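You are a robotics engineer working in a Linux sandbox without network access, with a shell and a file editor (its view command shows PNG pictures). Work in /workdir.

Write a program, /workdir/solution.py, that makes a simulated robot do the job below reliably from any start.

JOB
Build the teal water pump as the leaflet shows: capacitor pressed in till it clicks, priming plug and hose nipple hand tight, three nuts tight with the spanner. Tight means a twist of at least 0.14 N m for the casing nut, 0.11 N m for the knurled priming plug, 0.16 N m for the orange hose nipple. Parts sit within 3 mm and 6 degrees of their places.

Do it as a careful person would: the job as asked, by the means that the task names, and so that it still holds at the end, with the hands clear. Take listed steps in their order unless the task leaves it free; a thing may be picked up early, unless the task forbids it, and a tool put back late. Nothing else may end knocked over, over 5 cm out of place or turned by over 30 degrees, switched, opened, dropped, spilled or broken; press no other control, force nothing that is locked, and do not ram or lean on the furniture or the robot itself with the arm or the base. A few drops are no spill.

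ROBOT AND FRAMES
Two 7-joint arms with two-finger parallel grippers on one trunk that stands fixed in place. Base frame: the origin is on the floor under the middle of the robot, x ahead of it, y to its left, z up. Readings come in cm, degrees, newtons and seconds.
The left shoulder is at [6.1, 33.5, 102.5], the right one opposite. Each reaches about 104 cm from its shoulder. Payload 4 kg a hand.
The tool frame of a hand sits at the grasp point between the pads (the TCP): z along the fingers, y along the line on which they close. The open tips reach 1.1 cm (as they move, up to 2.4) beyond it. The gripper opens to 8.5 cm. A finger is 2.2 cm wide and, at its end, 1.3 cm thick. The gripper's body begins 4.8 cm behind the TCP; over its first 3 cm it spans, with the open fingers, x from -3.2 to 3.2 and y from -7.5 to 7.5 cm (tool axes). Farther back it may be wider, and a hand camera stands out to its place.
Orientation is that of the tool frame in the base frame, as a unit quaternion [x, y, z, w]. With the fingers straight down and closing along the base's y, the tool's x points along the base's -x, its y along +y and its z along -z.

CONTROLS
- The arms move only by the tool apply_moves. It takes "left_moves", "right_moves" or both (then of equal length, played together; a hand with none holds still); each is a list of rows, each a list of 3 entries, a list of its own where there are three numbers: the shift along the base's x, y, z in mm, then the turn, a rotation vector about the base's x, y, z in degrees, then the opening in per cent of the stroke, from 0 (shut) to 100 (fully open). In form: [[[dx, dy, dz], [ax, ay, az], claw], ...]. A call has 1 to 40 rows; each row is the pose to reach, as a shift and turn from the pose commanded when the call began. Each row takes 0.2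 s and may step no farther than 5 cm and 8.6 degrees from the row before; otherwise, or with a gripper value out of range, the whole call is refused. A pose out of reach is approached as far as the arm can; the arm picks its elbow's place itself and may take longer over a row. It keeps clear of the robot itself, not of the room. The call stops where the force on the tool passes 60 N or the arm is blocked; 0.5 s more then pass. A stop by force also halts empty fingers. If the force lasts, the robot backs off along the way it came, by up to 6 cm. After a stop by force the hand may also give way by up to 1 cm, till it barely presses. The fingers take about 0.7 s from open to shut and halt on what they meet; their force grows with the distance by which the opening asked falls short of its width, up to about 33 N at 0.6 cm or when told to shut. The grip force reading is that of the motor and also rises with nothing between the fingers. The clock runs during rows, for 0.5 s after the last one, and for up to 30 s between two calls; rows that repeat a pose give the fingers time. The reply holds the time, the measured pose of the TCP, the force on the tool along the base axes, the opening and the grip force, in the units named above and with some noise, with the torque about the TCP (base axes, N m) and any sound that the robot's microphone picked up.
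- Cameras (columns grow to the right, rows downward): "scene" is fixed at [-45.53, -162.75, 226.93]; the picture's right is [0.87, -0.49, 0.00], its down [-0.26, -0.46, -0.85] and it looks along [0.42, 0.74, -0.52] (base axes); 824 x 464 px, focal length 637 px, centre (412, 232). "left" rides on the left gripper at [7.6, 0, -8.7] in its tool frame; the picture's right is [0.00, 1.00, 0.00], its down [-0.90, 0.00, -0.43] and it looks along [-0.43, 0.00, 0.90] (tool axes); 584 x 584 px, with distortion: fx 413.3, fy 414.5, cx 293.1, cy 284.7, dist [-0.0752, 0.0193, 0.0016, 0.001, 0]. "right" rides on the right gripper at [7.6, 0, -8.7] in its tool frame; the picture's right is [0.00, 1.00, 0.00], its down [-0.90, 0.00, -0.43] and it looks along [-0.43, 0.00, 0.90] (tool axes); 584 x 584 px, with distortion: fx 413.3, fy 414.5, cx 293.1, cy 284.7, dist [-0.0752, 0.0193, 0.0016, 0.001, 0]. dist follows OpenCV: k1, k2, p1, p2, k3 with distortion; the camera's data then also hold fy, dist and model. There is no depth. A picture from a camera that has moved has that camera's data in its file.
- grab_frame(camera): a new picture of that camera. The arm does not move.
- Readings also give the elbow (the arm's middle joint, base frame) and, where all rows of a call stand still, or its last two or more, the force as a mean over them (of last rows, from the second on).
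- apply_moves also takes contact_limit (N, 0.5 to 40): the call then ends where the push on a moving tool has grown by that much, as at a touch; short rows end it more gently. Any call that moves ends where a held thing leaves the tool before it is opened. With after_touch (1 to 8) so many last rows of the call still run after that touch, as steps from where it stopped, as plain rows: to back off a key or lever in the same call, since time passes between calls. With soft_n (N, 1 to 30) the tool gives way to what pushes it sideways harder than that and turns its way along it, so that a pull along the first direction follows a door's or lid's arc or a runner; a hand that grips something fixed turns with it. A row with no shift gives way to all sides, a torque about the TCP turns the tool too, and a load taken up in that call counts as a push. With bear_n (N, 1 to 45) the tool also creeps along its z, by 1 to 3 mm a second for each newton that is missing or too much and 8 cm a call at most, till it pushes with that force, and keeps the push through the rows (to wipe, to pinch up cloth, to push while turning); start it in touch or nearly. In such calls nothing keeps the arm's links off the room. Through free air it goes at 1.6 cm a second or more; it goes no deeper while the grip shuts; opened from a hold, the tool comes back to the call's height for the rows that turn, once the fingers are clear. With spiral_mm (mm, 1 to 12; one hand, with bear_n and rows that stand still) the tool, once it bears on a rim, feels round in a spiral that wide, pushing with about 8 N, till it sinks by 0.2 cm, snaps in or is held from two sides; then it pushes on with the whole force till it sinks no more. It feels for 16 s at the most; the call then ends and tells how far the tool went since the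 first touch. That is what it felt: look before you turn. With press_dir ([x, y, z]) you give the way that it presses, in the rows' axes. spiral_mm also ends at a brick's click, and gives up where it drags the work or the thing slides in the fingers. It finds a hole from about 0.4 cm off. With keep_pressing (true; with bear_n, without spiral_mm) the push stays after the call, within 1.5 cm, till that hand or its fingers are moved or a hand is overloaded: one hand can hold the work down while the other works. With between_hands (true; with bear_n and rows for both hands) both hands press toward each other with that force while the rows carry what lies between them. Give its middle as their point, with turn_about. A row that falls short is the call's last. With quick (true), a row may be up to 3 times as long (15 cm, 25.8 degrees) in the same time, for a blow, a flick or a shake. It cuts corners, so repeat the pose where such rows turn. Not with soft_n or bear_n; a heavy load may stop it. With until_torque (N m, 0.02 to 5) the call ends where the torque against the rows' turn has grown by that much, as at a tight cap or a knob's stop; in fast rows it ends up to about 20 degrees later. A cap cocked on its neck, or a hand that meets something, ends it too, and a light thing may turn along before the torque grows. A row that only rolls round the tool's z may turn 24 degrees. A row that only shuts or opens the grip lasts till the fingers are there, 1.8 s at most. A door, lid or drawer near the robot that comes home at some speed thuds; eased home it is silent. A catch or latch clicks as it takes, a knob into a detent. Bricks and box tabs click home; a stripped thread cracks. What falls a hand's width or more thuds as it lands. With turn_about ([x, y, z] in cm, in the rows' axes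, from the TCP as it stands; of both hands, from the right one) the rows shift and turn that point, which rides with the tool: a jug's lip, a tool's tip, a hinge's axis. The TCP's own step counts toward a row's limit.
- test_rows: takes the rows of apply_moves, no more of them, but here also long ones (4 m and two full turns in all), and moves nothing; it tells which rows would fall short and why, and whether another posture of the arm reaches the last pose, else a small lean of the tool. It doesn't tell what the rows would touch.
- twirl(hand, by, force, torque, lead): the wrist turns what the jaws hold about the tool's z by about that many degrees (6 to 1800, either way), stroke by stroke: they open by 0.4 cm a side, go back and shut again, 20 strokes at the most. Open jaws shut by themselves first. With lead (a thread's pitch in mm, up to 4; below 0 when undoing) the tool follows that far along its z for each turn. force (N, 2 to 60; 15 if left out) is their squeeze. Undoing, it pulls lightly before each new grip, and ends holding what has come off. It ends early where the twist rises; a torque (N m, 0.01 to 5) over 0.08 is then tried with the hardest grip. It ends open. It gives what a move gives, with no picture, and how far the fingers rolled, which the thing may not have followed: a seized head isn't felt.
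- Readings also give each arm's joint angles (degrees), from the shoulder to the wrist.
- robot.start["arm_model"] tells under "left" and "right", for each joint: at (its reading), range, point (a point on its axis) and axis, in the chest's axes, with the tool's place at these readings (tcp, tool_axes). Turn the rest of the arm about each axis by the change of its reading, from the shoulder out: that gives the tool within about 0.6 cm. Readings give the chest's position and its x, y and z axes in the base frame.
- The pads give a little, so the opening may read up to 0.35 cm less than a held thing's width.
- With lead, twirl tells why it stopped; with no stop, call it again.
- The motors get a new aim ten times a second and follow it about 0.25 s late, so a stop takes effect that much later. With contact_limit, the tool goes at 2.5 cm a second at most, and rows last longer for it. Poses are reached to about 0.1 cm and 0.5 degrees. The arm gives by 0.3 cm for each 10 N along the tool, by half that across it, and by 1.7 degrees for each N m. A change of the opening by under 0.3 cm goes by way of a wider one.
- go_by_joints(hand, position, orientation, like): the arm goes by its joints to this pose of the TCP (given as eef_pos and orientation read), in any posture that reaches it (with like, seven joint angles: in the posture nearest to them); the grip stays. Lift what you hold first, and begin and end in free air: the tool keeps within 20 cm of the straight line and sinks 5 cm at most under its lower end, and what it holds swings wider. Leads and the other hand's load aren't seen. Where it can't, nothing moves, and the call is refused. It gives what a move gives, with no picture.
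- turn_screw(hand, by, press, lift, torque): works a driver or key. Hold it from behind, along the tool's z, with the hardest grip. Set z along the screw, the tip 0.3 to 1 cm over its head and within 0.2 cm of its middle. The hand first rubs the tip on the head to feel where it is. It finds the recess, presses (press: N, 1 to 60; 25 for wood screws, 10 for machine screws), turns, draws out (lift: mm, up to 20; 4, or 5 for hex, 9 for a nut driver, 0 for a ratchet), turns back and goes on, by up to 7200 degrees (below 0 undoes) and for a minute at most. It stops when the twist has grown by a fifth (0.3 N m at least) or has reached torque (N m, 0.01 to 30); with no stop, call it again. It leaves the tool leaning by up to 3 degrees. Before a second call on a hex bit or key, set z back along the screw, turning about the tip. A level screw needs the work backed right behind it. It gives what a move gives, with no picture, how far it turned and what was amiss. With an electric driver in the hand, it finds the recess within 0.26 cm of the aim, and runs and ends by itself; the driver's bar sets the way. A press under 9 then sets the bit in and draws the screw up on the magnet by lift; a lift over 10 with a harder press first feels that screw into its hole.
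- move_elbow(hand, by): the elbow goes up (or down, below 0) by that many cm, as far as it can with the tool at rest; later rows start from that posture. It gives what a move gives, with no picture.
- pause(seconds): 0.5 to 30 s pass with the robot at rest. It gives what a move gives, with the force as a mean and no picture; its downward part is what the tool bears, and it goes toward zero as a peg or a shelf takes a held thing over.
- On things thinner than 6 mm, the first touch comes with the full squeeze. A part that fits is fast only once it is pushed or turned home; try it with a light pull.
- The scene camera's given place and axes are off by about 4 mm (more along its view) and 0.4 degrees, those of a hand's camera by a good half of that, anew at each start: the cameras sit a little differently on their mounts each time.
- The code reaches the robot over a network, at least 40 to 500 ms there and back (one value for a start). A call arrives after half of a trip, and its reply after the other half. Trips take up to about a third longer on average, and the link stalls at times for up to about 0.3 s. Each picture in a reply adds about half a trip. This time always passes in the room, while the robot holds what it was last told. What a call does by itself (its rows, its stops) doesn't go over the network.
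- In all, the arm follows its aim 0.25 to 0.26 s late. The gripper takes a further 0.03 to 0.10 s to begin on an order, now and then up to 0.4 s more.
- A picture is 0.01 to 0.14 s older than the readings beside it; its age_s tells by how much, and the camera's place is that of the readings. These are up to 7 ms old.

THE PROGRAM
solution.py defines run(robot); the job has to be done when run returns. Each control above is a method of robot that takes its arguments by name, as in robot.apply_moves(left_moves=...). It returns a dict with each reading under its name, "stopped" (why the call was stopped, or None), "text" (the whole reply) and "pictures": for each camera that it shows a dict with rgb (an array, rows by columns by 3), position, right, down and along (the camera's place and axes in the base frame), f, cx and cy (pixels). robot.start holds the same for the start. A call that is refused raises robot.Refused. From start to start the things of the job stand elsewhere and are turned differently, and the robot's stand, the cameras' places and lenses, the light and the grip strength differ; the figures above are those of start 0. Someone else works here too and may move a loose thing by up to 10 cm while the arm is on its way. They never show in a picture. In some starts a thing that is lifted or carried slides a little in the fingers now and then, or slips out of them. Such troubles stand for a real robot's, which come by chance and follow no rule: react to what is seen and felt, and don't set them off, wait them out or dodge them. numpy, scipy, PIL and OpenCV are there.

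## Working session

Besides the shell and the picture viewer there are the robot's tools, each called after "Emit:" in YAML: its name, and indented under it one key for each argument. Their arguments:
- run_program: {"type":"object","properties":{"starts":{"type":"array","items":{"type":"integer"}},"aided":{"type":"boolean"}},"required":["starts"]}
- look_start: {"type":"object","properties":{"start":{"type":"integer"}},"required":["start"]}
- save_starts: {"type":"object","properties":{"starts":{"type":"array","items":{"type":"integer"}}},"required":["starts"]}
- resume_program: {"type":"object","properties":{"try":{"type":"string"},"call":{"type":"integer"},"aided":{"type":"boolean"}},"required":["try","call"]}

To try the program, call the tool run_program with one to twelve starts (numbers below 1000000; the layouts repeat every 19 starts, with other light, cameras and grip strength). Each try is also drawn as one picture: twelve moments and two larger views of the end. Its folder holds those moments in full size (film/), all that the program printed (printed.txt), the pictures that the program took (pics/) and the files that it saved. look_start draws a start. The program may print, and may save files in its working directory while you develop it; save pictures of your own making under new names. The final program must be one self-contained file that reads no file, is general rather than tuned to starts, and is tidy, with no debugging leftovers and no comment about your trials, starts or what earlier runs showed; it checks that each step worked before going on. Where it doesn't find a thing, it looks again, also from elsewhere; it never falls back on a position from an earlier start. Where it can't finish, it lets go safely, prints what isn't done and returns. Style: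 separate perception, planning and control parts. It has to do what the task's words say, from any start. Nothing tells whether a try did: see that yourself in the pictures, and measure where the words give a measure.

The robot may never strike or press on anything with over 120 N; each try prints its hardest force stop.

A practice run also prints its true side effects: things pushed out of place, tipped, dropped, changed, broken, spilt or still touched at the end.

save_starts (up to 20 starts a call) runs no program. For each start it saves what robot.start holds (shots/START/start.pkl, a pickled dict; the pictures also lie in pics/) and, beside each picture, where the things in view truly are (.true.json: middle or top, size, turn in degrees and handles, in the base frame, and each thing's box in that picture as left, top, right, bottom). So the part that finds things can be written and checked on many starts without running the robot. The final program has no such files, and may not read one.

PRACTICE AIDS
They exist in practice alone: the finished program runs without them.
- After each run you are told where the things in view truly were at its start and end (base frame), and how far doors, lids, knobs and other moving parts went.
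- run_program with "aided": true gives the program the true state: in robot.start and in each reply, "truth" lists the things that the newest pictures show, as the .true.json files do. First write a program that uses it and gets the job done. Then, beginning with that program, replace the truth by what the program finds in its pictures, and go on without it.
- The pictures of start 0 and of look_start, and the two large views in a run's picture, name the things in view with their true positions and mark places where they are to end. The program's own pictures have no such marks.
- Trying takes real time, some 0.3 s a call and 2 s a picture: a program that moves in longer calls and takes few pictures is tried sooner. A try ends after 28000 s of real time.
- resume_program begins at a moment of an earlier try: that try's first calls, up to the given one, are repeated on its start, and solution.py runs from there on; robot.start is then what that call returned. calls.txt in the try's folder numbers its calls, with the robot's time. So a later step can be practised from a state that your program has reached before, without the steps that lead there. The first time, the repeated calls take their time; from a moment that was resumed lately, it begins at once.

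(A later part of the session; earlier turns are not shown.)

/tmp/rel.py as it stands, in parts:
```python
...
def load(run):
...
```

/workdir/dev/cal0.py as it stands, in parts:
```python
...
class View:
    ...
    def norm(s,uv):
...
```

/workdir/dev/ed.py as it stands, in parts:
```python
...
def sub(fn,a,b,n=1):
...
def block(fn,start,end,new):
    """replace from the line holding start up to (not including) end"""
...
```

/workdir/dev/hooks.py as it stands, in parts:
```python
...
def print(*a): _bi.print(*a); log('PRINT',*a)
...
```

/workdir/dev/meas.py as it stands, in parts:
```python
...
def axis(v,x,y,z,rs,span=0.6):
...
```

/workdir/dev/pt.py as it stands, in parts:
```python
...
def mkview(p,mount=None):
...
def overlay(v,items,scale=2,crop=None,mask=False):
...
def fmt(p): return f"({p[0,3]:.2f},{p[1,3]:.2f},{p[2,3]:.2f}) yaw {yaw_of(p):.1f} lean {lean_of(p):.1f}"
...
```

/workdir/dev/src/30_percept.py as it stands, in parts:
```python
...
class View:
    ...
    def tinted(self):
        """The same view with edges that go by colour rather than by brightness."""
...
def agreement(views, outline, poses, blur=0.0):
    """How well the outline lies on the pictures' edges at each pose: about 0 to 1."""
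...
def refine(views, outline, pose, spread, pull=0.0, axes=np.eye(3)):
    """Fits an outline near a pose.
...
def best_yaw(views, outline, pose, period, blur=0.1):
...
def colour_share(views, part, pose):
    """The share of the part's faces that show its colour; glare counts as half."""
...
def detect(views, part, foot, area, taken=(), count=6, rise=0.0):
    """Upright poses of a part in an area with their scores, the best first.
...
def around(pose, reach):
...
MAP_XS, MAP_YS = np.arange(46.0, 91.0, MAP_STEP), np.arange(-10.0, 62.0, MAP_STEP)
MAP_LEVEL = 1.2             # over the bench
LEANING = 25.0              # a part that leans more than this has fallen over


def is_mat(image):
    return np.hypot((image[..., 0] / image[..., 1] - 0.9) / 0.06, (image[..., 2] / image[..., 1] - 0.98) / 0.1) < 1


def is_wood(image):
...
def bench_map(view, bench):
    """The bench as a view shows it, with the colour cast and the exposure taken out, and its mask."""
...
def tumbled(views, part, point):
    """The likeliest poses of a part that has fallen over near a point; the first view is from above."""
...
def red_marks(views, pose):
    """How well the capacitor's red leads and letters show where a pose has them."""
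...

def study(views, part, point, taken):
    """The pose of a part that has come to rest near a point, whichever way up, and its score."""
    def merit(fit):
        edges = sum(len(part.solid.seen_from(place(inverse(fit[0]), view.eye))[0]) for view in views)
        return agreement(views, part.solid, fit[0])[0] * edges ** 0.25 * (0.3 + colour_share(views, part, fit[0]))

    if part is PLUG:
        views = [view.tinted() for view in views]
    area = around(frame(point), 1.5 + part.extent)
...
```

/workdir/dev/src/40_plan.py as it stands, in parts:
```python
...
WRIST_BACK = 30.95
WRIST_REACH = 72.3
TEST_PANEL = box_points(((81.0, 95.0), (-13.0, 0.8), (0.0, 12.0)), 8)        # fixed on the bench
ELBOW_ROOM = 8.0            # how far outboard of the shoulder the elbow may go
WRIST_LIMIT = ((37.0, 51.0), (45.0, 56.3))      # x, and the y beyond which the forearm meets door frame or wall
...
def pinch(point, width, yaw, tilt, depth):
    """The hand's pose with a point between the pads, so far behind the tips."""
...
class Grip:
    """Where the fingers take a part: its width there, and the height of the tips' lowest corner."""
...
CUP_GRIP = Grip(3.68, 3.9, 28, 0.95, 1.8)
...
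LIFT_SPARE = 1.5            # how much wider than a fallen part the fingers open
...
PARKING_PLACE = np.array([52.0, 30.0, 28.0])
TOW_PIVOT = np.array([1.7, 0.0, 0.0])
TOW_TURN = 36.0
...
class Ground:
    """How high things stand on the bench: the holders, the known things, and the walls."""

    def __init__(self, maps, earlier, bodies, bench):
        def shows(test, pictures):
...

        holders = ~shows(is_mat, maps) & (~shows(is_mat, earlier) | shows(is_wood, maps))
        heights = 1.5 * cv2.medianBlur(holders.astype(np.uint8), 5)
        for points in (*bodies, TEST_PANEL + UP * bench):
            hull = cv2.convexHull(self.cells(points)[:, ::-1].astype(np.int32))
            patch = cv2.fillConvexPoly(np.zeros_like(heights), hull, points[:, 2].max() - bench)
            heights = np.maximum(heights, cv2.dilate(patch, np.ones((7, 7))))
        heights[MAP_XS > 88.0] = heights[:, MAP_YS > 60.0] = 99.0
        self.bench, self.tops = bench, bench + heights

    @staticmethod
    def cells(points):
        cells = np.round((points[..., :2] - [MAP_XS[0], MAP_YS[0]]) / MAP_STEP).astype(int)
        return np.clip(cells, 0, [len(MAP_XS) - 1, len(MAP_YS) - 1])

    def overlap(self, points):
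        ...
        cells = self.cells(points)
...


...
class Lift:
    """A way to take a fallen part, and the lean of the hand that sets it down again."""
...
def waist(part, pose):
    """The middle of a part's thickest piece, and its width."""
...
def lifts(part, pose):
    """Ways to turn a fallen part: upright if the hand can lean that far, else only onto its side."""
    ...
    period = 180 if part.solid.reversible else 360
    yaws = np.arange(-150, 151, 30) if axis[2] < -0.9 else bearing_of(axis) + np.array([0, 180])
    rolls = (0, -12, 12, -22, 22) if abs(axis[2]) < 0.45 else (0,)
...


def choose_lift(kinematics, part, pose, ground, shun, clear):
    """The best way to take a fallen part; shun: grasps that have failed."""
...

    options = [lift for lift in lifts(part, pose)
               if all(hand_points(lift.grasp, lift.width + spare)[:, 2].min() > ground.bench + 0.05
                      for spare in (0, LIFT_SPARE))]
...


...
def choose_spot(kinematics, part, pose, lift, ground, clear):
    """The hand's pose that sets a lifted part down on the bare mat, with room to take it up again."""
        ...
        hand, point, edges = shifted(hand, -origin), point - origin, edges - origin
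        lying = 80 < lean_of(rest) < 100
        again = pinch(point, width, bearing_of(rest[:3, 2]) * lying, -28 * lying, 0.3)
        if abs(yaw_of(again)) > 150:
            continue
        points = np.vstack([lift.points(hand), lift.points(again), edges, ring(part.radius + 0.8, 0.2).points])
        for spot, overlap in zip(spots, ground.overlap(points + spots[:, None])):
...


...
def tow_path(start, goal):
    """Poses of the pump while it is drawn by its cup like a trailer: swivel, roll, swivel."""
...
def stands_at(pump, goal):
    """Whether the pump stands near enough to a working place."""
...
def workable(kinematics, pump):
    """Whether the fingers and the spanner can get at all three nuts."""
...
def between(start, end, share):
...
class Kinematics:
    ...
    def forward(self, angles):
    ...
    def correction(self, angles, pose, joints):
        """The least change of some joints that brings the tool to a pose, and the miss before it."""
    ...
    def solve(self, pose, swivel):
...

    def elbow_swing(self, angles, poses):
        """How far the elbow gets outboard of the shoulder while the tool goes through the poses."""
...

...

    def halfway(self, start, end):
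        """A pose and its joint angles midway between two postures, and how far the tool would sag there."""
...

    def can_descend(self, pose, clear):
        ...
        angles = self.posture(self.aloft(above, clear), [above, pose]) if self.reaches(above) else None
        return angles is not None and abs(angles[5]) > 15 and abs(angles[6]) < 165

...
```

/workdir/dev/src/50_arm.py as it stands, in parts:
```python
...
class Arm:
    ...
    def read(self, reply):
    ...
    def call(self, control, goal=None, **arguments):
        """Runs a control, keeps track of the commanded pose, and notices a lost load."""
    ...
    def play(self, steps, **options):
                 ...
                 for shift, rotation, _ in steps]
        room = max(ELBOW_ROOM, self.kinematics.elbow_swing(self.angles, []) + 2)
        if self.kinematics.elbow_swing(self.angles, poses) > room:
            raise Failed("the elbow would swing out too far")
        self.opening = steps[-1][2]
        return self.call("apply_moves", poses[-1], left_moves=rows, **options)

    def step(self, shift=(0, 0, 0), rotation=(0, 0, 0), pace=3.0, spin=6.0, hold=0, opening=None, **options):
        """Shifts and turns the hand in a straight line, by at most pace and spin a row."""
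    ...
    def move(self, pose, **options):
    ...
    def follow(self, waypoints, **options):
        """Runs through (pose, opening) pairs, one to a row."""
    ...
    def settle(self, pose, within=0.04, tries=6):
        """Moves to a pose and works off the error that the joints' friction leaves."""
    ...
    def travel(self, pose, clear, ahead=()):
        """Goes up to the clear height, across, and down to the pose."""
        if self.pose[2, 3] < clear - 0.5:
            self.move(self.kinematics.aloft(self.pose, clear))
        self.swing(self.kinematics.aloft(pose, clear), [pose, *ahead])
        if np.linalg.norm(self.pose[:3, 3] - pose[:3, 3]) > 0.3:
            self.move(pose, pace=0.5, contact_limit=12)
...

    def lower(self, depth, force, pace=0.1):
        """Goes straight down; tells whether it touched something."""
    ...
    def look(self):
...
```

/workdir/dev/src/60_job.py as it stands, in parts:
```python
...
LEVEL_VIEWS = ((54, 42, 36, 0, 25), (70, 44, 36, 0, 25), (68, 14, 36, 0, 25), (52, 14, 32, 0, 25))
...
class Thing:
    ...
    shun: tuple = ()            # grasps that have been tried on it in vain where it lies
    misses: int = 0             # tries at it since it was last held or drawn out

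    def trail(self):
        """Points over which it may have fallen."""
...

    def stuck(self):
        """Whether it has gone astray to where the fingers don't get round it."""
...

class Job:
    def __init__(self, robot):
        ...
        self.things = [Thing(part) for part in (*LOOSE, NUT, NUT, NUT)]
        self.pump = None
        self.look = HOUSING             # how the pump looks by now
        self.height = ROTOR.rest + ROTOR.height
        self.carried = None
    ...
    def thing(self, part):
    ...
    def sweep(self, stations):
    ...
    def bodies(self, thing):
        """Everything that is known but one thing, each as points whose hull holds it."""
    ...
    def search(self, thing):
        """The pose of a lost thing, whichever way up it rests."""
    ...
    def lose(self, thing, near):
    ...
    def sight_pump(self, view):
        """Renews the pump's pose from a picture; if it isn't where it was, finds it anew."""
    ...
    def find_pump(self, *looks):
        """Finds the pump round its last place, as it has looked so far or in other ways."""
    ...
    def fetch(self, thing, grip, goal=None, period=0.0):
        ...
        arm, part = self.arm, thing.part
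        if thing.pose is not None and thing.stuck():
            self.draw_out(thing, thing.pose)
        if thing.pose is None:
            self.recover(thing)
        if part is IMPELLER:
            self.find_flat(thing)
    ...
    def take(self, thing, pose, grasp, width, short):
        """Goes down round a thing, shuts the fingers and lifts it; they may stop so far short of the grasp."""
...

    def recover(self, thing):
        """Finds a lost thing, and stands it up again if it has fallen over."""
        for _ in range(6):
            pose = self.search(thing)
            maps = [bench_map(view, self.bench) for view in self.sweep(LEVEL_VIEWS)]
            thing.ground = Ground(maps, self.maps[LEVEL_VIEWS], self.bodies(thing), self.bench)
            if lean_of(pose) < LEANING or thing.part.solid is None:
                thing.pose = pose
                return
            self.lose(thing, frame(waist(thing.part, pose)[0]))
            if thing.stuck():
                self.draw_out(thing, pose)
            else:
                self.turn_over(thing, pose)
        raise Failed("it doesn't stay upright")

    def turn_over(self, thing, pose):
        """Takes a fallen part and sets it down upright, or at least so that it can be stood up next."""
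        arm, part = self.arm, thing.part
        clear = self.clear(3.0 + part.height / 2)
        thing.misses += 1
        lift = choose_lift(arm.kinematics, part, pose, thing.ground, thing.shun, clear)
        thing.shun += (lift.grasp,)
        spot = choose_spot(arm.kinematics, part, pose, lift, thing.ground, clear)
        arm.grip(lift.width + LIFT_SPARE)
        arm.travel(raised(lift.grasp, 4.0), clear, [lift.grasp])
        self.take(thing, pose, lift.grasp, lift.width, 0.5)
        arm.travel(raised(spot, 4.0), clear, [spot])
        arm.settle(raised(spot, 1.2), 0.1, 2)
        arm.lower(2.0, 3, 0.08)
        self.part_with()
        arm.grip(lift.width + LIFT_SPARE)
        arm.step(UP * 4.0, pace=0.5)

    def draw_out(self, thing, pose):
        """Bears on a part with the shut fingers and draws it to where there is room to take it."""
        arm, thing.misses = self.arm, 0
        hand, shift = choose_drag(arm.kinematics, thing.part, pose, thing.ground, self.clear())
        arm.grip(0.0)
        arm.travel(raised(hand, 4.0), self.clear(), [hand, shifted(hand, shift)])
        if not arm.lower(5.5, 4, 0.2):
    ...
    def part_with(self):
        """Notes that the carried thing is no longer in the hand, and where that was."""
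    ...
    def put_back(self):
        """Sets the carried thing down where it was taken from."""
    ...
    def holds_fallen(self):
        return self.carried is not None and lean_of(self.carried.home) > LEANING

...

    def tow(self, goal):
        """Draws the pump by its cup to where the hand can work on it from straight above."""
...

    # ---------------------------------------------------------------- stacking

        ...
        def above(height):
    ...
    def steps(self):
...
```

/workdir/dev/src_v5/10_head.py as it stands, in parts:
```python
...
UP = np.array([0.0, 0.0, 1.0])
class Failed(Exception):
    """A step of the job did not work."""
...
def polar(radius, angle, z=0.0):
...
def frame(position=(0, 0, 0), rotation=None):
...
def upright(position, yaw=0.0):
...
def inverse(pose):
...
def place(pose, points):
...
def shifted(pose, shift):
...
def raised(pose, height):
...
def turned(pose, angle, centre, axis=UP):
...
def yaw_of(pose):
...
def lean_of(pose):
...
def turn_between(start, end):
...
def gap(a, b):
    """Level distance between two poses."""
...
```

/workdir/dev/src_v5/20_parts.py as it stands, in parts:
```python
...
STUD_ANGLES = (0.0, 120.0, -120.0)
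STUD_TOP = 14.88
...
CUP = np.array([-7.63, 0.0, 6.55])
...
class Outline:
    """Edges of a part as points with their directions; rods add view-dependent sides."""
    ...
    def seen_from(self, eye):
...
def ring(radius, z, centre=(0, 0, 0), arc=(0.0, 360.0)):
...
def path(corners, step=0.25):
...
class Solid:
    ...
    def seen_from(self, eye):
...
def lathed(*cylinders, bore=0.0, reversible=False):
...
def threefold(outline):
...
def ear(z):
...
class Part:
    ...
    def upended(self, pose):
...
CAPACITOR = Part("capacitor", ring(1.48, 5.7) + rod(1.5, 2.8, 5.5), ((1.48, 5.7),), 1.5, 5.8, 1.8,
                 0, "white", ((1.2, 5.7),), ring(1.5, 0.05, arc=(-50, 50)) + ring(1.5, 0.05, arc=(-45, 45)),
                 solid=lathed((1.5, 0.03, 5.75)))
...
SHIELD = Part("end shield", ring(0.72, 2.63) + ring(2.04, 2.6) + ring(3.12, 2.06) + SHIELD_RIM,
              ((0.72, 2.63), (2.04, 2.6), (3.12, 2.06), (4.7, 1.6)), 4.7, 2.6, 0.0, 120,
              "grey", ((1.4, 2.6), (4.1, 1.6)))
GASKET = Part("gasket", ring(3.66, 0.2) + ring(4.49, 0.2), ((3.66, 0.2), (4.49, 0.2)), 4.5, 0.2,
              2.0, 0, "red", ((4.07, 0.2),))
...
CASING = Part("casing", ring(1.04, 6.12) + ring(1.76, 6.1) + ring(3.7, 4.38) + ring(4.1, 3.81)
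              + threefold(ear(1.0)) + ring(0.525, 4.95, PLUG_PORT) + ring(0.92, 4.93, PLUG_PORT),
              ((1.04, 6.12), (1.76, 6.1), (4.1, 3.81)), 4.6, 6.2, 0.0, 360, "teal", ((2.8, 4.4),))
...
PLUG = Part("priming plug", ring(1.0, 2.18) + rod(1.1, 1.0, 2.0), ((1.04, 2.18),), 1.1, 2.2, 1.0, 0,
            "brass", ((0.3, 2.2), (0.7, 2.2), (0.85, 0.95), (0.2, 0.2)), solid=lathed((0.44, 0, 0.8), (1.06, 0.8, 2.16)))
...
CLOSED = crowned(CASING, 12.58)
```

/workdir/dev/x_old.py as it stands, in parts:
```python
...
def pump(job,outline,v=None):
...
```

View /tmp/a.png

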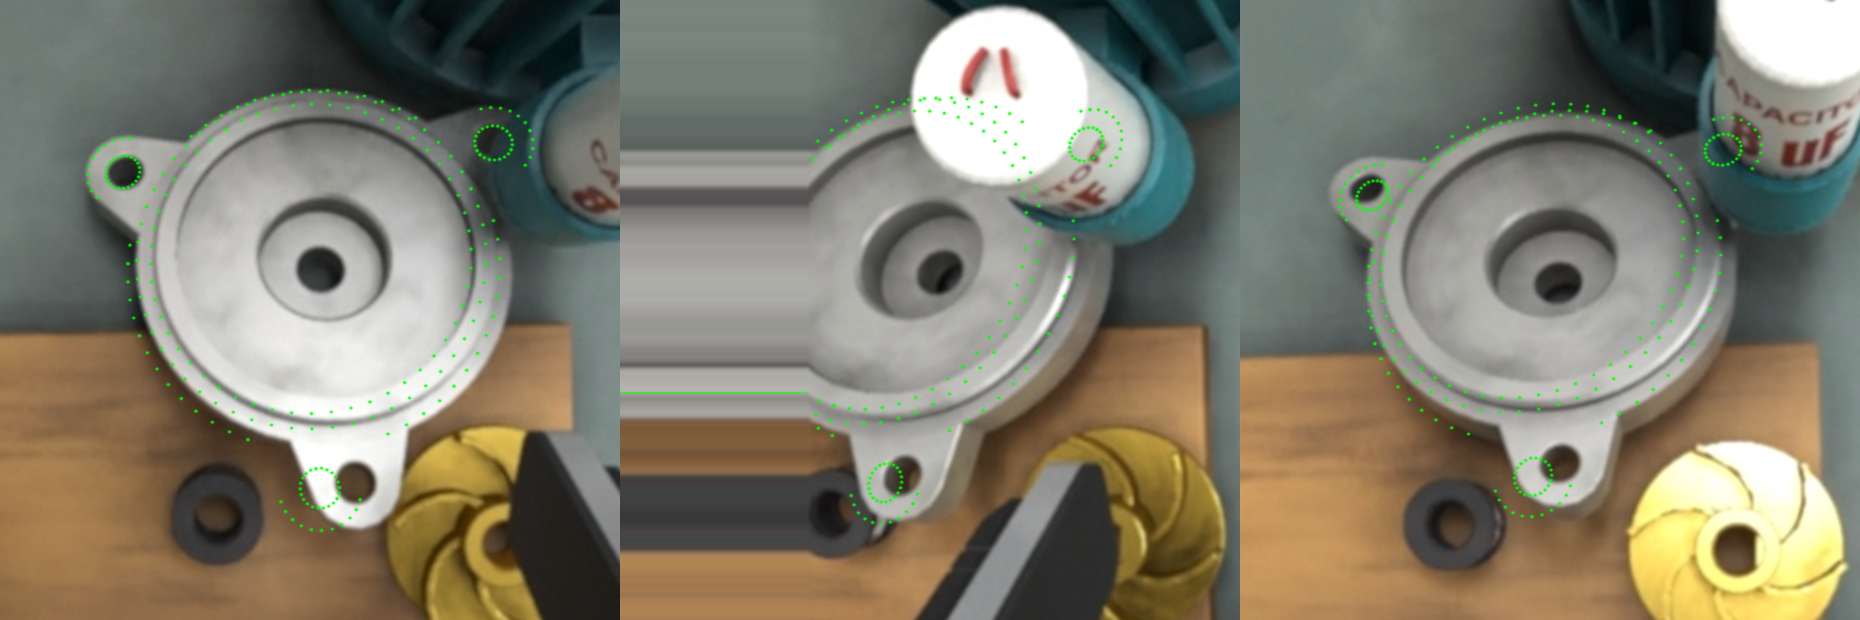

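```bash
cd /workdir; cat > /tmp/m.py <<'E'
exec(open('dev/pt.py').read())
S=load('031_start6'); vs=[mkview(S[i]) for i in (28,29,35,36,37)]
o=threefold(ear(0.4)+ring(4.7,0.4,arc=(18,102)))+ring(3.9,0)+ring(1.62,0.45)+ring(0.7,1.45)+ring(1.62,1.45)
p0=pickle.load(open('/tmp/p.pkl','rb')); best=[]
for d in range(-12,13,3):
  for dz in (-0.5,0):
    p,sc=refine(vs,o,raised(turned(p0,d,p0[:3,3],p0[:3,2]),dz),(0.4,0.4,0.4,5,5,3)); best.append((sc,p))
sc,p=max(best,key=lambda b:b[0]); p,sc=refine(vs,o,p,(0.1,0.1,0.2,2,2,1)); print(sc,fmt(p),np.round(p[:3,2],2))
rs=np.arange(0.4,5.0,0.03); zs=np.arange(-0.6,2.8,0.05)
G=np.array([[agreement(vs,ring(r,z),p,0.0)[0] for z in zs] for r in rs])
print([f"r{rs[i]:.2f} z{zs[j]:.2f} s{G[i,j]:.2f}" for i,j in np.argwhere((G==maximum_filter(G,7))&(G>0.4))])
for nm,f in (('hole',lambda r,z:threefold(ring(r,z,(5.6,0,0)))),('tip',lambda r,z:threefold(ring(r,z,(5.6,0,0),(-80,80))))):
    rs=np.arange(0.3,1.2,0.02); G=np.array([[agreement(vs,f(r,z),p,0.0)[0] for z in zs] for r in rs])
    print(nm,[f"r{rs[i]:.2f} z{zs[j]:.2f} s{G[i,j]:.2f}" for i,j in np.argwhere((G==maximum_filter(G,7))&(G>0.3))])
for y0,y1 in ((1.2,1.0),(1.25,0.98),(1.3,1.0),(1.35,1.0),(1.15,0.98),(1.2,0.95)):
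    print(y0,y1,agreement(vs,threefold(path([(4.6,y0,0.4),(5.75,y1,0.4)])+path([(4.6,-y0,0.4),(5.75,-y1,0.4)])),p)[0].round(2),end='; ')
pickle.dump(p,open('/tmp/p2.pkl','wb'))
cv2.imwrite('/tmp/a.png',np.hstack([overlay(vs[i],[(o+threefold(ear(1.59)),p)],2,560) for i in (1,3,4)]))
E
python3 /tmp/m.py; grep -m3 -A1 "choose_grasp" runs/030_start25/log.txt | head -0; awk '/STEP 4/{f=1} /STEP 5/{exit} f' runs/030_start25/log.txt | grep -E "M\[" | sed -E 's/.*-> (\[[^]]*\]).*(M\[[^]]*\]).*(w[0-9.]+).*/\1 \2 \3/' | head -14
```

```text
0.5107412574658748 (64.29,35.96,77.20) yaw 66.8 lean 163.0 [-0.29 -0.   -0.96]
['r0.64 z1.45 s0.90', 'r1.51 z1.20 s0.61', 'r1.69 z0.60 s0.80', 'r3.64 z0.30 s0.60', 'r3.70 z0.00 s0.71', 'r4.00 z0.95 s0.48', 'r4.06 z0.70 s0.45', 'r4.15 z1.20 s0.45', 'r4.18 z0.05 s0.65', 'r4.21 z0.90 s0.45', 'r4.30 z0.30 s0.53', 'r4.36 z-0.20 s0.41', 'r4.69 z0.35 s0.64']
hole ['r0.46 z0.40 s0.68', 'r1.02 z0.40 s0.35']
tip ['r0.46 z0.45 s0.66', 'r1.02 z0.40 s0.64']
1.2 1.0 0.23; 1.25 0.98 0.29; 1.3 1.0 0.5; 1.35 1.0 0.66; 1.15 0.98 0.12; 1.2 0.95 0.12; [70.62,30.62,96.31] M[0.21,0.07,-0.19] w5.8
[70.95,44.65,78.44] M[0.23,-0.11,-0.13] w5.8
[70.86,44.75,78.36] M[0.04,0.05,0.1] w5.8
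[70.88,44.73,78.41] M[0.2,0.0,0.21] w5.8
[70.88,44.73,78.4] M[0.21,-0.22,0.11] w4.19
[73.71,30.64,95.14] M[0.28,-0.11,-3.15] w4.19
[73.76,30.81,95.07] M[-0.19,-0.14,-2.8] w4.19
[73.75,30.9,89.25] M[0.03,0.02,-0.23] w4.94
[70.59,30.69,96.28] M[0.37,0.16,0.06] w8.53
```

View /tmp/a.png

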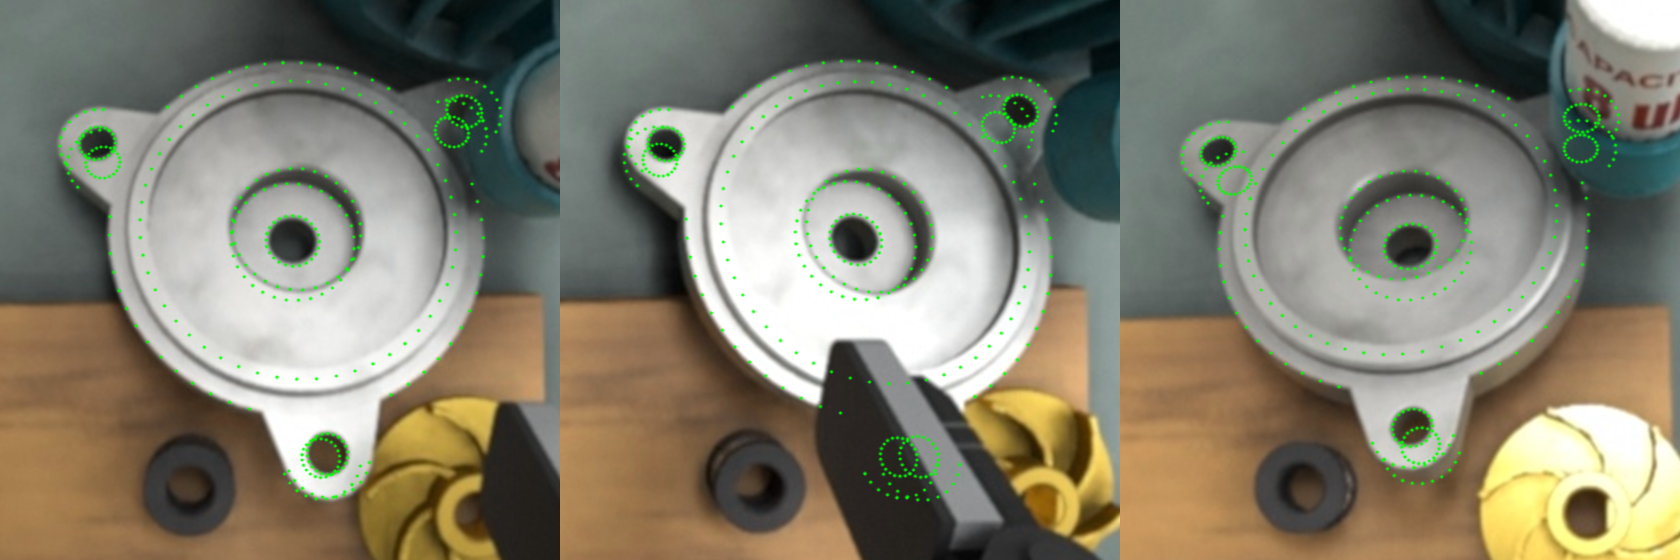

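```bash
cd /workdir; cp -r dev/src dev/src_v6; cat > /tmp/e1.py <<'E'
exec(open('dev/ed.py').read())
# ---------------- elbow
block(P,"    def elbow_swing(self, angles, poses):","    def halfway(",'''    def track(self, angles, poses):
        """How far the elbow gets outboard of the shoulder on the way through some poses, and the wrist's least bend."""
        here, points, _ = self.forward(angles)
        widest, bend = points[3, 1], abs(angles[5])
        for pose in poses:
            count = 1 + int(np.linalg.norm(turn_between(here, pose)) / 5 + np.linalg.norm((pose - here)[:3, 3]) / 2)
            for k in range(count):
                angles = angles + self.correction(angles, between(here, pose, (k + 1) / count), 1)[0]
                bend = min(bend, abs(angles[5]))
            here = pose
            widest = max(widest, self.forward(angles)[1][3, 1])
        return widest - self.shoulder[1], bend

    def posture(self, pose, ahead=()):
        """Joint angles for a pose that keep the elbow inboard and the wrist bent, also through the poses ahead."""
        options = []
        for swivel in range(10, 90, 10):
            angles = self.solve(pose, swivel)
            swing, bend = (np.inf, 0.0) if angles is None else self.track(angles, ahead)
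            if swing < 3.0 and bend > WRIST_BEND:
                return angles
            if swing < ELBOW_ROOM - 1.5:
                options.append((max(swing, 0.0) + max(WRIST_BEND - bend, 0.0), swivel, angles))
        return min(options)[2] if options else None

''')
sub(P,"return angles is not None and abs(angles[5]) > 15 and","return angles is not None and abs(angles[5]) > WRIST_BEND and")
sub(P,"WRIST_REACH = 72.3\n","WRIST_REACH = 72.3\nWRIST_BEND = 15.0           # with a straighter wrist the elbow's way can't be foreseen\n")
sub(A,'''        room = max(ELBOW_ROOM, self.kinematics.elbow_swing(self.angles, []) + 2)
        if self.kinematics.elbow_swing(self.angles, poses) > room:
            raise Failed("the elbow would swing out too far")
        self.opening = steps[-1][2]
        return self.call("apply_moves", poses[-1], left_moves=rows, **options)
''','''        if not self.elbow_allows(poses):
            self.call("move_elbow", self.aim, hand="left", by=10)
            if self.stopped or not self.elbow_allows(poses):
                raise Failed("the elbow would swing out too far")
        self.opening = steps[-1][2]
        return self.call("apply_moves", poses[-1], left_moves=rows, **options)

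    def elbow_allows(self, poses):
        swing = self.kinematics.track(self.angles, [])[0]
        return self.kinematics.track(self.angles, poses)[0] < max(ELBOW_ROOM, swing + 2)
''')
sub(A,'''        if self.pose[2, 3] < clear - 0.5:
            self.move(self.kinematics.aloft(self.pose, clear))
''','''        if self.pose[2, 3] < clear - 0.5:
            aloft = self.kinematics.aloft(self.pose, clear)
            (self.move if self.elbow_allows([aloft]) else self.swing)(aloft)
''')
# ---------------- shield
sub(M,'''              "grey", ((1.4, 2.6), (4.1, 1.6)))
''','''              "grey", ((1.4, 2.6), (4.1, 1.6)), solid=lathed((4.7, 0.4, 1.6), (2.05, 1.6, 2.6)))
UNDERSIDE = Part("end shield", ring(0.64, 1.15) + ring(1.68, 2.0) + ring(3.7, 2.6) + ring(4.19, 2.55)
                 + threefold(ear(2.2) + ring(4.7, 2.23, arc=(18, 102))),
                 ((0.64, 1.15), (1.68, 2.0), (3.7, 2.6), (4.19, 2.55)), 4.7, 2.6, 0.0, 120, "grey", ((2.7, 2.05),))
''')
block(V,"def study(views, part, point, taken):",None,'''def propped(views, part, pose):
    """The fit of a wide, flat part that may rest with one side on something; the first view is from above."""
    centre = place(pose, UP * part.circles[0][1])
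    sight = (views[0].eye - centre) / (views[0].eye - centre)[2]
    circles = sum((ring(*circle) for circle in part.circles), Outline())
    options = [shifted(turned(pose, lean, centre, polar(1, toward)), sight * rise)
               for lean in range(6, 37, 6) for toward in range(0, 360, 15) for rise in np.arange(-1.2, 2.5, 0.3)]
    pose = options[agreement(views, circles, options, 0.1).argmax()]
    pose = refine(views, circles, pose, (0.3, 0.3, 0.4, 5, 5, 0), 0.0, pose[:3, :3])[0]
    return refine(views, part.outline, best_yaw(views, part.outline, pose, part.period), (0.15, 0.15, 0.2, 3, 3, 3))


def standing(views, part, point, taken):
    """The likeliest poses of a part that stands near a point, straight or a little tipped."""
    area = around(frame(point), 1.5 + part.extent)
    found = [fit for rise in (0, 1, 2) for fit in detect(views, part, point[2] + rise, area, taken, 2, 0.6)]
    fits = []
    for pose, _ in sorted(found, key=lambda fit: -fit[1])[:2]:
        straight, tipped = (refine(views, part.outline, pose, (0.3, 0.3, 0.4, lean, lean, 4 * bool(part.period)), 0.002)
                            for lean in (0, 10))
        if part in (SHIELD, UNDERSIDE, CASING):
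            tipped = max(tipped, propped(views, part, pose), key=lambda fit: fit[1])
        fits.append(tipped if tipped[1] > straight[1] + 0.04 * (part.radius < 3) else straight)
    return fits


def study(views, part, point, taken):
    """The pose of a part that has come to rest near a point, whichever way up, and its score."""
    def merit(fit):
        edges = sum(len(part.solid.seen_from(place(inverse(fit[0]), view.eye))[0]) for view in views)
        return agreement(views, part.solid, fit[0])[0] * edges ** 0.25 * (0.3 + colour_share(views, part, fit[0]))

    if part is PLUG:
        views = [view.tinted() for view in views]
    fits, tumbles = standing(views, part, point, taken), part.solid and part is not SHIELD
    if part is SHIELD:
        fits += [(part.upended(pose), score) for pose, score in standing(views, UNDERSIDE, point, taken)]
    if tumbles:
        fits = [(pose, score) for pose, score in fits if pose[2, 3] > point[2] - 0.3]
        fits += [(pose, score) for pose, score in tumbled(views, part, point)
                 if lean_of(pose) > LEANING
                 and all(gap(pose @ frame(UP * part.height / 2), other) > radius for other, radius in taken)]
    if not fits:
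        return None, 0.0
    pose, score = max(fits, key=merit if tumbles else lambda fit: fit[1])
    score *= min(1.0, 0.5 + colour_share(views, part, pose))
    if part is CAPACITOR:
        pose = max(pose, part.upended(pose), key=lambda option: red_marks(views, option))
    elif part.solid and part.solid.reversible and lean_of(pose) > 90:
        pose = part.upended(pose)
    if np.radians(lean_of(pose)) * part.extent < 0.13:
        pose = upright(pose[:3, 3], yaw_of(pose))
    return pose, score


''')
sub(V,'''LEANING = 25.0              # a part that leans more than this has fallen over

''','''LEANING = 25.0              # a part that leans more than this has fallen over


def fallen(part, pose):
    return part.solid is not None and lean_of(pose) > (90.0 if part is SHIELD else LEANING)

''')
sub(P,'''def choose_lift(kinematics, part, pose, ground, shun, clear):''','''def shield_lifts(pose):
    """Ways to stand the upturned shield on its edge, one finger in its recess and one on its rim."""
    for yaw, askew, side, tilt in itertools.product(STUD_ANGLES, (0, -10, 10), (1, -1), (-14, -20)):
        grip = Grip(3.45, 1.25, tilt, 0.6, offset=(0, 2.97 * side))
        grasp = SHIELD.upended(pose) @ grip.pose(np.zeros(3), yaw + askew)
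        yield Lift(grasp, grip.width, tilt + 93, 0.2 * abs(askew) - 0.3 * tilt)


def choose_lift(kinematics, part, pose, ground, shun, clear):''')
sub(P,"    options = [lift for lift in lifts(part, pose)\n","    options = [lift for lift in (shield_lifts(pose) if part is SHIELD else lifts(part, pose))\n")
sub(P,"yaws = np.arange(-150, 151, 30) if axis[2] < -0.9 else","yaws = np.arange(-150, 151, 30) if abs(axis[2]) > 0.9 else")
sub(P,'''        lying = 80 < lean_of(rest) < 100
''','''        lying = 80 < lean_of(rest) < 100 and part is not SHIELD
        if part is SHIELD:
            point = polar(-part.radius, yaw, part.height)
''')
sub(P,"edges, ring(part.radius + 0.8, 0.2).points])","edges, ring(part.radius + 0.8, 0.2, point).points])")
# ---------------- job: recovery
sub(J,'''    misses: int = 0             # tries at it since it was last held or drawn out
''','''    misses: int = 0             # tries at it since it was last held or drawn out
    in_the_way: bool = False    # whether the pump has been moved aside for it
''')
sub(J,'''        self.pump = None
        self.look''','''        self.pump = None
        self.station = None             # where the pump is to stand for the step in hand
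        self.look''')
sub(J,'''        if thing.pose is not None and thing.stuck():
            self.draw_out(thing, thing.pose)
        if thing.pose is None:
            self.recover(thing)
''','''        if thing.pose is not None and self.hemmed_in(thing, thing.pose):
            self.lose(thing, thing.pose)
        if thing.pose is not None and thing.stuck():
            self.draw_out(thing, thing.pose)
        if thing.pose is None:
            self.recover(thing)
            self.tow(self.station)
''')
block(J,"    def recover(self, thing):","    def draw_out(",'''    def recover(self, thing):
        """Finds a lost thing, and stands it up in the open if it has fallen over or lies at the pump's foot."""
        part = thing.part
        for _ in range(7):
            pose = self.search(thing)
            maps = [bench_map(view, self.bench) for view in self.sweep(LEVEL_VIEWS)]
            thing.ground = Ground(maps, self.maps[LEVEL_VIEWS], self.bodies(thing), self.bench)
            if not (fallen(part, pose) or thing.in_the_way or self.hemmed_in(thing, pose)):
                thing.pose = pose
                return
            self.lose(thing, frame(waist(part, pose)[0]))
            if self.hemmed_in(thing, pose):
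                self.make_room(thing)
            elif thing.stuck():
                self.draw_out(thing, pose)
            else:
                self.turn_over(thing, pose)
        raise Failed("it doesn't stay upright")

    def hemmed_in(self, thing, pose):
        """Whether a thing that the fingers have missed lies close to the pump."""
        part = thing.part
        if not (thing.ground and thing.misses and part.solid) or thing.in_the_way:
            return False
        point = place(inverse(self.pump), waist(part, pose)[0])
        room = min(np.hypot(*point[:2]) - 6.0, np.hypot(*(point - CUP)[:2]) - 1.8) - part.radius
        return point[2] < 4.5 and room < 3.5 and (part is not SHIELD or fallen(part, pose))

    def make_room(self, thing):
        """Shifts the pump along its length, away from a thing that lies at its foot."""
        beyond = (inverse(self.pump) @ thing.near)[0, 3] > 2.5
        self.haul(self.pump @ frame((-4.5 if beyond else 7.0, 0, 0)))
        thing.in_the_way, thing.misses, thing.shun = True, 0, ()

    def turn_over(self, thing, pose):
        """Takes a fallen part and sets it down upright, or at least so that it can be stood up next."""
        arm, part = self.arm, thing.part
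        clear = self.clear(3.0 + max(part.height / 2, part.radius))
        thing.misses += 1
        lift = choose_lift(arm.kinematics, part, pose, thing.ground, thing.shun, clear)
        thing.shun += (lift.grasp,)
        ground = thing.ground.with_body(place(self.station, PUMP_ROOM)) if thing.in_the_way else thing.ground
        spot = choose_spot(arm.kinematics, part, pose, lift, ground, clear)
        arm.grip(lift.width + LIFT_SPARE)
        arm.travel(raised(lift.grasp, 4.0), clear, [lift.grasp])
        if part is SHIELD:
            arm.settle(lift.grasp @ frame((0, 0, -1.5)), 0.05, 3)
        self.take(thing, pose, lift.grasp, lift.width, 0.5)
        thing.in_the_way = False
        arm.travel(raised(spot, 4.0), clear, [spot])
        arm.settle(raised(spot, 1.2), 0.1, 2)
        arm.lower(2.0, 3, 0.08)
        self.part_with()
        arm.grip(lift.width + LIFT_SPARE)
        if part is SHIELD:
            self.topple(thing)
        arm.step(UP * 4.0, pace=0.5)

    def topple(self, thing):
        """Lets go of the shield, which stands on its edge, and draws it over by its upper ear."""
        arm, yaw = self.arm, yaw_of(self.arm.pose)
        hook = pinch(thing.near[:3, 3] + polar(3.0, yaw, 4.3), 0.0, yaw, 30.0, 0.0)
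        arm.step(-3.5 * arm.pose[:3, 2], pace=0.3)
        arm.travel(raised(hook, 3.0), self.clear(), [hook])
        arm.grip(0.0)
        arm.move(hook, pace=0.5, contact_limit=5)
        arm.step(polar(-5.5, yaw, 1.0), pace=0.4, contact_limit=8)
        self.lose(thing, shifted(thing.near, polar(-4.7, yaw)))

''')
sub(J,"return self.carried is not None and lean_of(self.carried.home) > LEANING","return self.carried is not None and fallen(self.carried.part, self.carried.home)")
block(J,"    def tow(self, goal):","    # ---------------------------------------------------------------- stacking",'''    def tow(self, station):
        """Brings the pump to where the hand can work on it from straight above."""
        self.station = station
        for _ in range(5):
            ready = workable(self.arm.kinematics, self.pump) if self.look is CLOSED else stands_at(self.pump, station)
            if ready or any(thing.in_the_way for thing in self.things):
                return
            if self.carried:
                self.put_back()
            self.haul(station)
        raise Failed("the pump doesn't follow to its working place")

    def haul(self, goal):
        """Draws the pump by its cup toward a goal, as far as one grip goes."""
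        def at_cup(pump):
            return CUP_GRIP.pose(place(pump, CUP * [1, 1, 0]), yaw_of(pump) + lag)

        arm = self.arm
        if self.look is CLOSED:
            self.find_pump()
        route = tow_path(self.pump, goal)
        lag = np.clip(-0.15 * (yaw_of(self.pump) + yaw_of(route[-1])), -15, 15)
        ahead = [at_cup(pump) for pump in (self.pump, *route[::4], route[-1])]
        arm.travel(ahead[0] @ frame((0, 0, -7)), self.clear(), ahead)
        arm.grip(CUP_GRIP.width + CUP_GRIP.spare)
        if self.look is not CLOSED:
            self.sight_pump(arm.look())
        route = tow_path(self.pump, goal)
        if arm.move(at_cup(self.pump), pace=0.5, contact_limit=10):
            raise Failed("the fingers met something at the cup")
        if abs(arm.grip(0.0) - CUP_GRIP.width) < 0.4:
            arm.follow([(at_cup(pump), 0.0) for pump in route + route[-1:] * 2])
            self.pump = route[-1]
        arm.grip(CUP_GRIP.width + CUP_GRIP.spare)
        self.find_pump()

''')
block(P,"        heights = 1.5 * cv2.medianBlur(holders","    @staticmethod\n    def cells",'''        heights = 1.5 * cv2.medianBlur(holders.astype(np.uint8), 5)
        heights[MAP_XS > 88.0] = heights[:, MAP_YS > 60.0] = 99.0
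        self.bench, self.tops = bench, bench + heights
        for points in (*bodies, TEST_PANEL + UP * bench):
            self.add(points)

    def add(self, points):
        hull = cv2.convexHull(self.cells(points)[:, ::-1].astype(np.int32))
        patch = cv2.fillConvexPoly(np.zeros_like(self.tops), hull, points[:, 2].max())
        self.tops = np.maximum(self.tops, cv2.dilate(patch, np.ones((7, 7))))

''')
sub(J,'''        ground = thing.ground.with_body(place(self.station, PUMP_ROOM)) if thing.in_the_way else thing.ground
        spot = choose_spot(arm.kinematics, part, pose, lift, ground, clear)
''','''        if thing.in_the_way:
            thing.ground.add(place(raised(self.station, self.bench), PUMP_ROOM))
        spot = choose_spot(arm.kinematics, part, pose, lift, thing.ground, clear)
''')
sub(P,"TOW_PIVOT = np.array","PUMP_ROOM = (ring(9.5, STUD_TOP) + ring(5.0, STUD_TOP, CUP)).points      # to be kept free at a working place\nTOW_PIVOT = np.array")
E
python3 /tmp/e1.py; tail -c 200 dev/src_v6/30_percept.py | cat -A | tail -4; cat dev/studies.py; cat dev/mock.py | head -70
```

```text
        pose = part.upended(pose)$
    if np.radians(lean_of(pose)) * part.extent < 0.13:$
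        pose = upright(pose[:3, 3], yaw_of(pose))$
    return pose, score$
# offline re-run of logged study calls whose part was really near the point
exec(open('/workdir/dev/pt.py').read())
import re
PN={p.name:p for p in (CAPACITOR,ROTOR,PLUG,NIPPLE,NUT,IMPELLER,BEARING,SEAL,SHIELD,GASKET,SPANNER,CASING)}
def studies(runs,names=None):
    for run in runs:
        S=load(run); pics=[]; done=set()
        for l in open(f'/workdir/runs/{run}/log.txt'):
            m=re.match(r'#\d+ picture (\d+)',l)
            if m: pics.append(int(m[1]))
            m=re.search(r'study (.*?) at \[(.*?)\] -> .*?(s[\d.]+)?$',l.strip())
            if not m or (names and m[1] not in names): continue
            part=PN[m[1]]; pt=np.array(m[2].split(),float)
            tr=[t for i in pics[-3:] for t in S[i]['truth'] or [] if NAMES.get(t['name']) is part]
            if not tr: continue
            t=min(tr,key=lambda t:np.linalg.norm(np.array(t['centre'])[:2]-pt[:2]))
            if np.linalg.norm(np.array(t['centre'])[:2]-pt[:2])>1.2+0.25*max(part.height,part.radius)+(part is ROTOR): continue
            key=(part.name,tuple(np.round(t['centre'])),tuple(np.round(pt/2)))
            if key in done: continue
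            done.add(key); yield run,pics[-3],part,pt,t,[mkview(S[i]) for i in pics[-3:]],m[3]
if __name__=='__main__':
    for run,i,part,pt,t,vs,old in studies(sys.argv[2:],sys.argv[1].split(',') if sys.argv[1]!='all' else None):
        t0=time.time(); p,s=study(vs,part,pt,[])
        if p is None: print(run,i,part.name,'NONE'); continue
        mid=place(p,UP*part.height/2); print(run[4:],i,part.name,t['centre'],'t',t.get('tilt'),'-> err',np.round(mid-t['centre'],1),'lean %.0f s%.2f'%(lean_of(p),s),'was',old,'%.0fs'%(time.time()-t0),flush=True)
# kinematic mock: checks code paths, reach and elbow on all layouts.  python3 dev/mock.py 0 1 2
import sys,json,pickle,glob,types
exec(open('/workdir/dev/pt.py').read())
def stack_locals(name):
    f=sys._getframe()
    while f:
        if f.f_code.co_name==name: return f.f_locals
        f=f.f_back
class Mock:
    class Refused(Exception): pass
    def __init__(s,k):
        s.start=pickle.load(open(f'/workdir/shots/{k}/start.pkl','rb')); st=s.start
        s.kin=Kinematics(st['arm_model']['left'],np.array(st['chest position']))
        s.q=np.array(st['left_joint angles']); s.pose=frame(st['left_eef_pos'],Rotation.from_quat(st['left_orientation']).as_matrix()); s.w=8.5; s.n=0; s.rows=0; s.elbow=0; s.stretch=(0,''); s.tw=0; s.wrist=(0,'')
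        seen={}
        for fn in glob.glob(f'/workdir/shots/{k}/pics/*.true.json'):
            for t in json.load(open(fn))['things']: seen[(t['name'],tuple(t['centre']))]=t
        s.world=true_poses(types.SimpleNamespace(truth=list(seen.values())))
        have=[q for q,p in s.world]
        for q,p in ((SPANNER,upright((52,15.7,75.3),-85)),(CAPACITOR,upright((69,4,75.8))),(NIPPLE,upright((70,11,74.9))),(PLUG,upright((70,17,75))),(CASING,upright((82,14,74))),(ROTOR,upright((80,56,75.6)))):
            if q not in have: s.world.append((q,p))
        s.world+=[(NUT,upright((62,y,75.2))) for y in (10,14.5,19)[:3-have.count(NUT)]]
    def reply(s,stopped=None,text=''):
        s.n+=1
        return {'left_eef_pos':s.pose[:3,3].copy(),'left_orientation':Rotation.from_matrix(s.pose[:3,:3]).as_quat(),'left_width':s.w,'left_joint angles':s.q,'left_force':[0,0,-3 if stack_locals('start_thread') and not stack_locals('set_on') else 0],'left_wrist_torque':[0,0,s.tw],'stopped':stopped,'text':text+' snap'}
    def goto(s,p):
        for _ in range(4): s.q=s.q+s.kin.correction(s.q,p,1)[0]
        s.pose=p; pts=s.kin.forward(s.q)[1]; s.elbow=max(s.elbow,pts[3,1]); s.wrist=max(s.wrist,(round(pts[5,1],1),LABEL[0]) if s.n>26 else (0,'')); s.stretch=max(s.stretch,(round(float(np.linalg.norm(place(p,[0,0,-WRIST_BACK])-s.kin.shoulder)),1),LABEL[0]))
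        if pts[5,1]>54.5 and "-v" in sys.argv: print(LABEL[0],[f.function for f in __import__("inspect").stack()[3:8]],fmt(p),np.round(pts[5],1))
        if (s.q<s.kin.range[:,0]).any() or (s.q>s.kin.range[:,1]).any(): print('JOINT LIMIT',LABEL[0],np.round(s.q))
    def go_by_joints(s,hand,position,orientation,like=None):
        if hand=='left': s.q=np.array(like); s.goto(frame(position,Rotation.from_quat(orientation).as_matrix()))
        return s.reply()
    def pause(s,seconds): return s.reply()
    def grab_frame(s,camera): return {'pictures':{'left':None}}
    def twirl(s,**k): return s.reply('the twist rose to the torque','rose to the torque')
    def apply_moves(s,left_moves,**k):
        assert 1<=len(left_moves)<=40,len(left_moves); base=s.pose; prev=base; g=3 if k.get('quick') else 1; s.rows+=len(left_moves)
        so=stack_locals('set_on'); job=JOB[0]
        for d,r,c in left_moves:
            p=frame(base[:3,3]+np.array(d)/10,Rotation.from_rotvec(r,degrees=True).as_matrix()@base[:3,:3])
            assert np.linalg.norm((p-prev)[:3,3])<=5*g and np.linalg.norm(turn_between(prev,p))<=8.6*g,(LABEL,np.linalg.norm(turn_between(prev,p)))
            if so and 'depth' in so and 'contact_limit' in k and (p@job.carried.held)[2,3]-74<so['depth']: return s.reply("force changed; row's line")
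            prev=p; s.goto(p); w=c*0.085; f=stack_locals('take')
            floor=job.arm.load or (1.3 if stack_locals('run_down') else 3.68 if stack_locals('tow') and not stack_locals('put_back') else f['width'] if f else 0)
            s.w=max(w,floor)
        if k.get('until_torque') and job.strokes>=35: s.goto(base); return s.reply('torque')
        pl=stack_locals('pull'); s.tw=0
        if pl and (job.spanner_turn>20 or len(job.spanner_turns)>2): s.tw=0.3
        return s.reply()
class View:
    def __init__(s,p,tool,w,m): s.tool=tool
    def correct(s,m): pass
def calibrate(v): return np.eye(4)
def detect(views,part,foot,area,taken=(),**k):
    job=JOB[0]
    if part.name in('pump','housing') and job.pump is not None: return [(job.pump,0.8)]
    return [(p,0.8) for q,p in job.arm.robot.world if q is part and area[0]<p[0,3]<area[1] and area[2]<p[1,3]<area[3] and all(gap(p,o)>r for o,r in taken)]
def refine(v,o,p,*a): return p,0.8
def in_hand(v,part,h): return h,0.8
def past(v,*a): return v
def colour_share(*a): return 1.0
def without(v,*a): return v
def bench_map(v,b): return None
def best_yaw(v,o,p,*a): return p
def with_flat_found(v,p): return p
def shaft_flat(v,p): return 9.0
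def sight_ring(v,sp,stud):
    job=JOB[0]; key=(len(job.spanner_turns),)
    if key not in CORNER: CORNER[key]=np.random.uniform(0,60)
```

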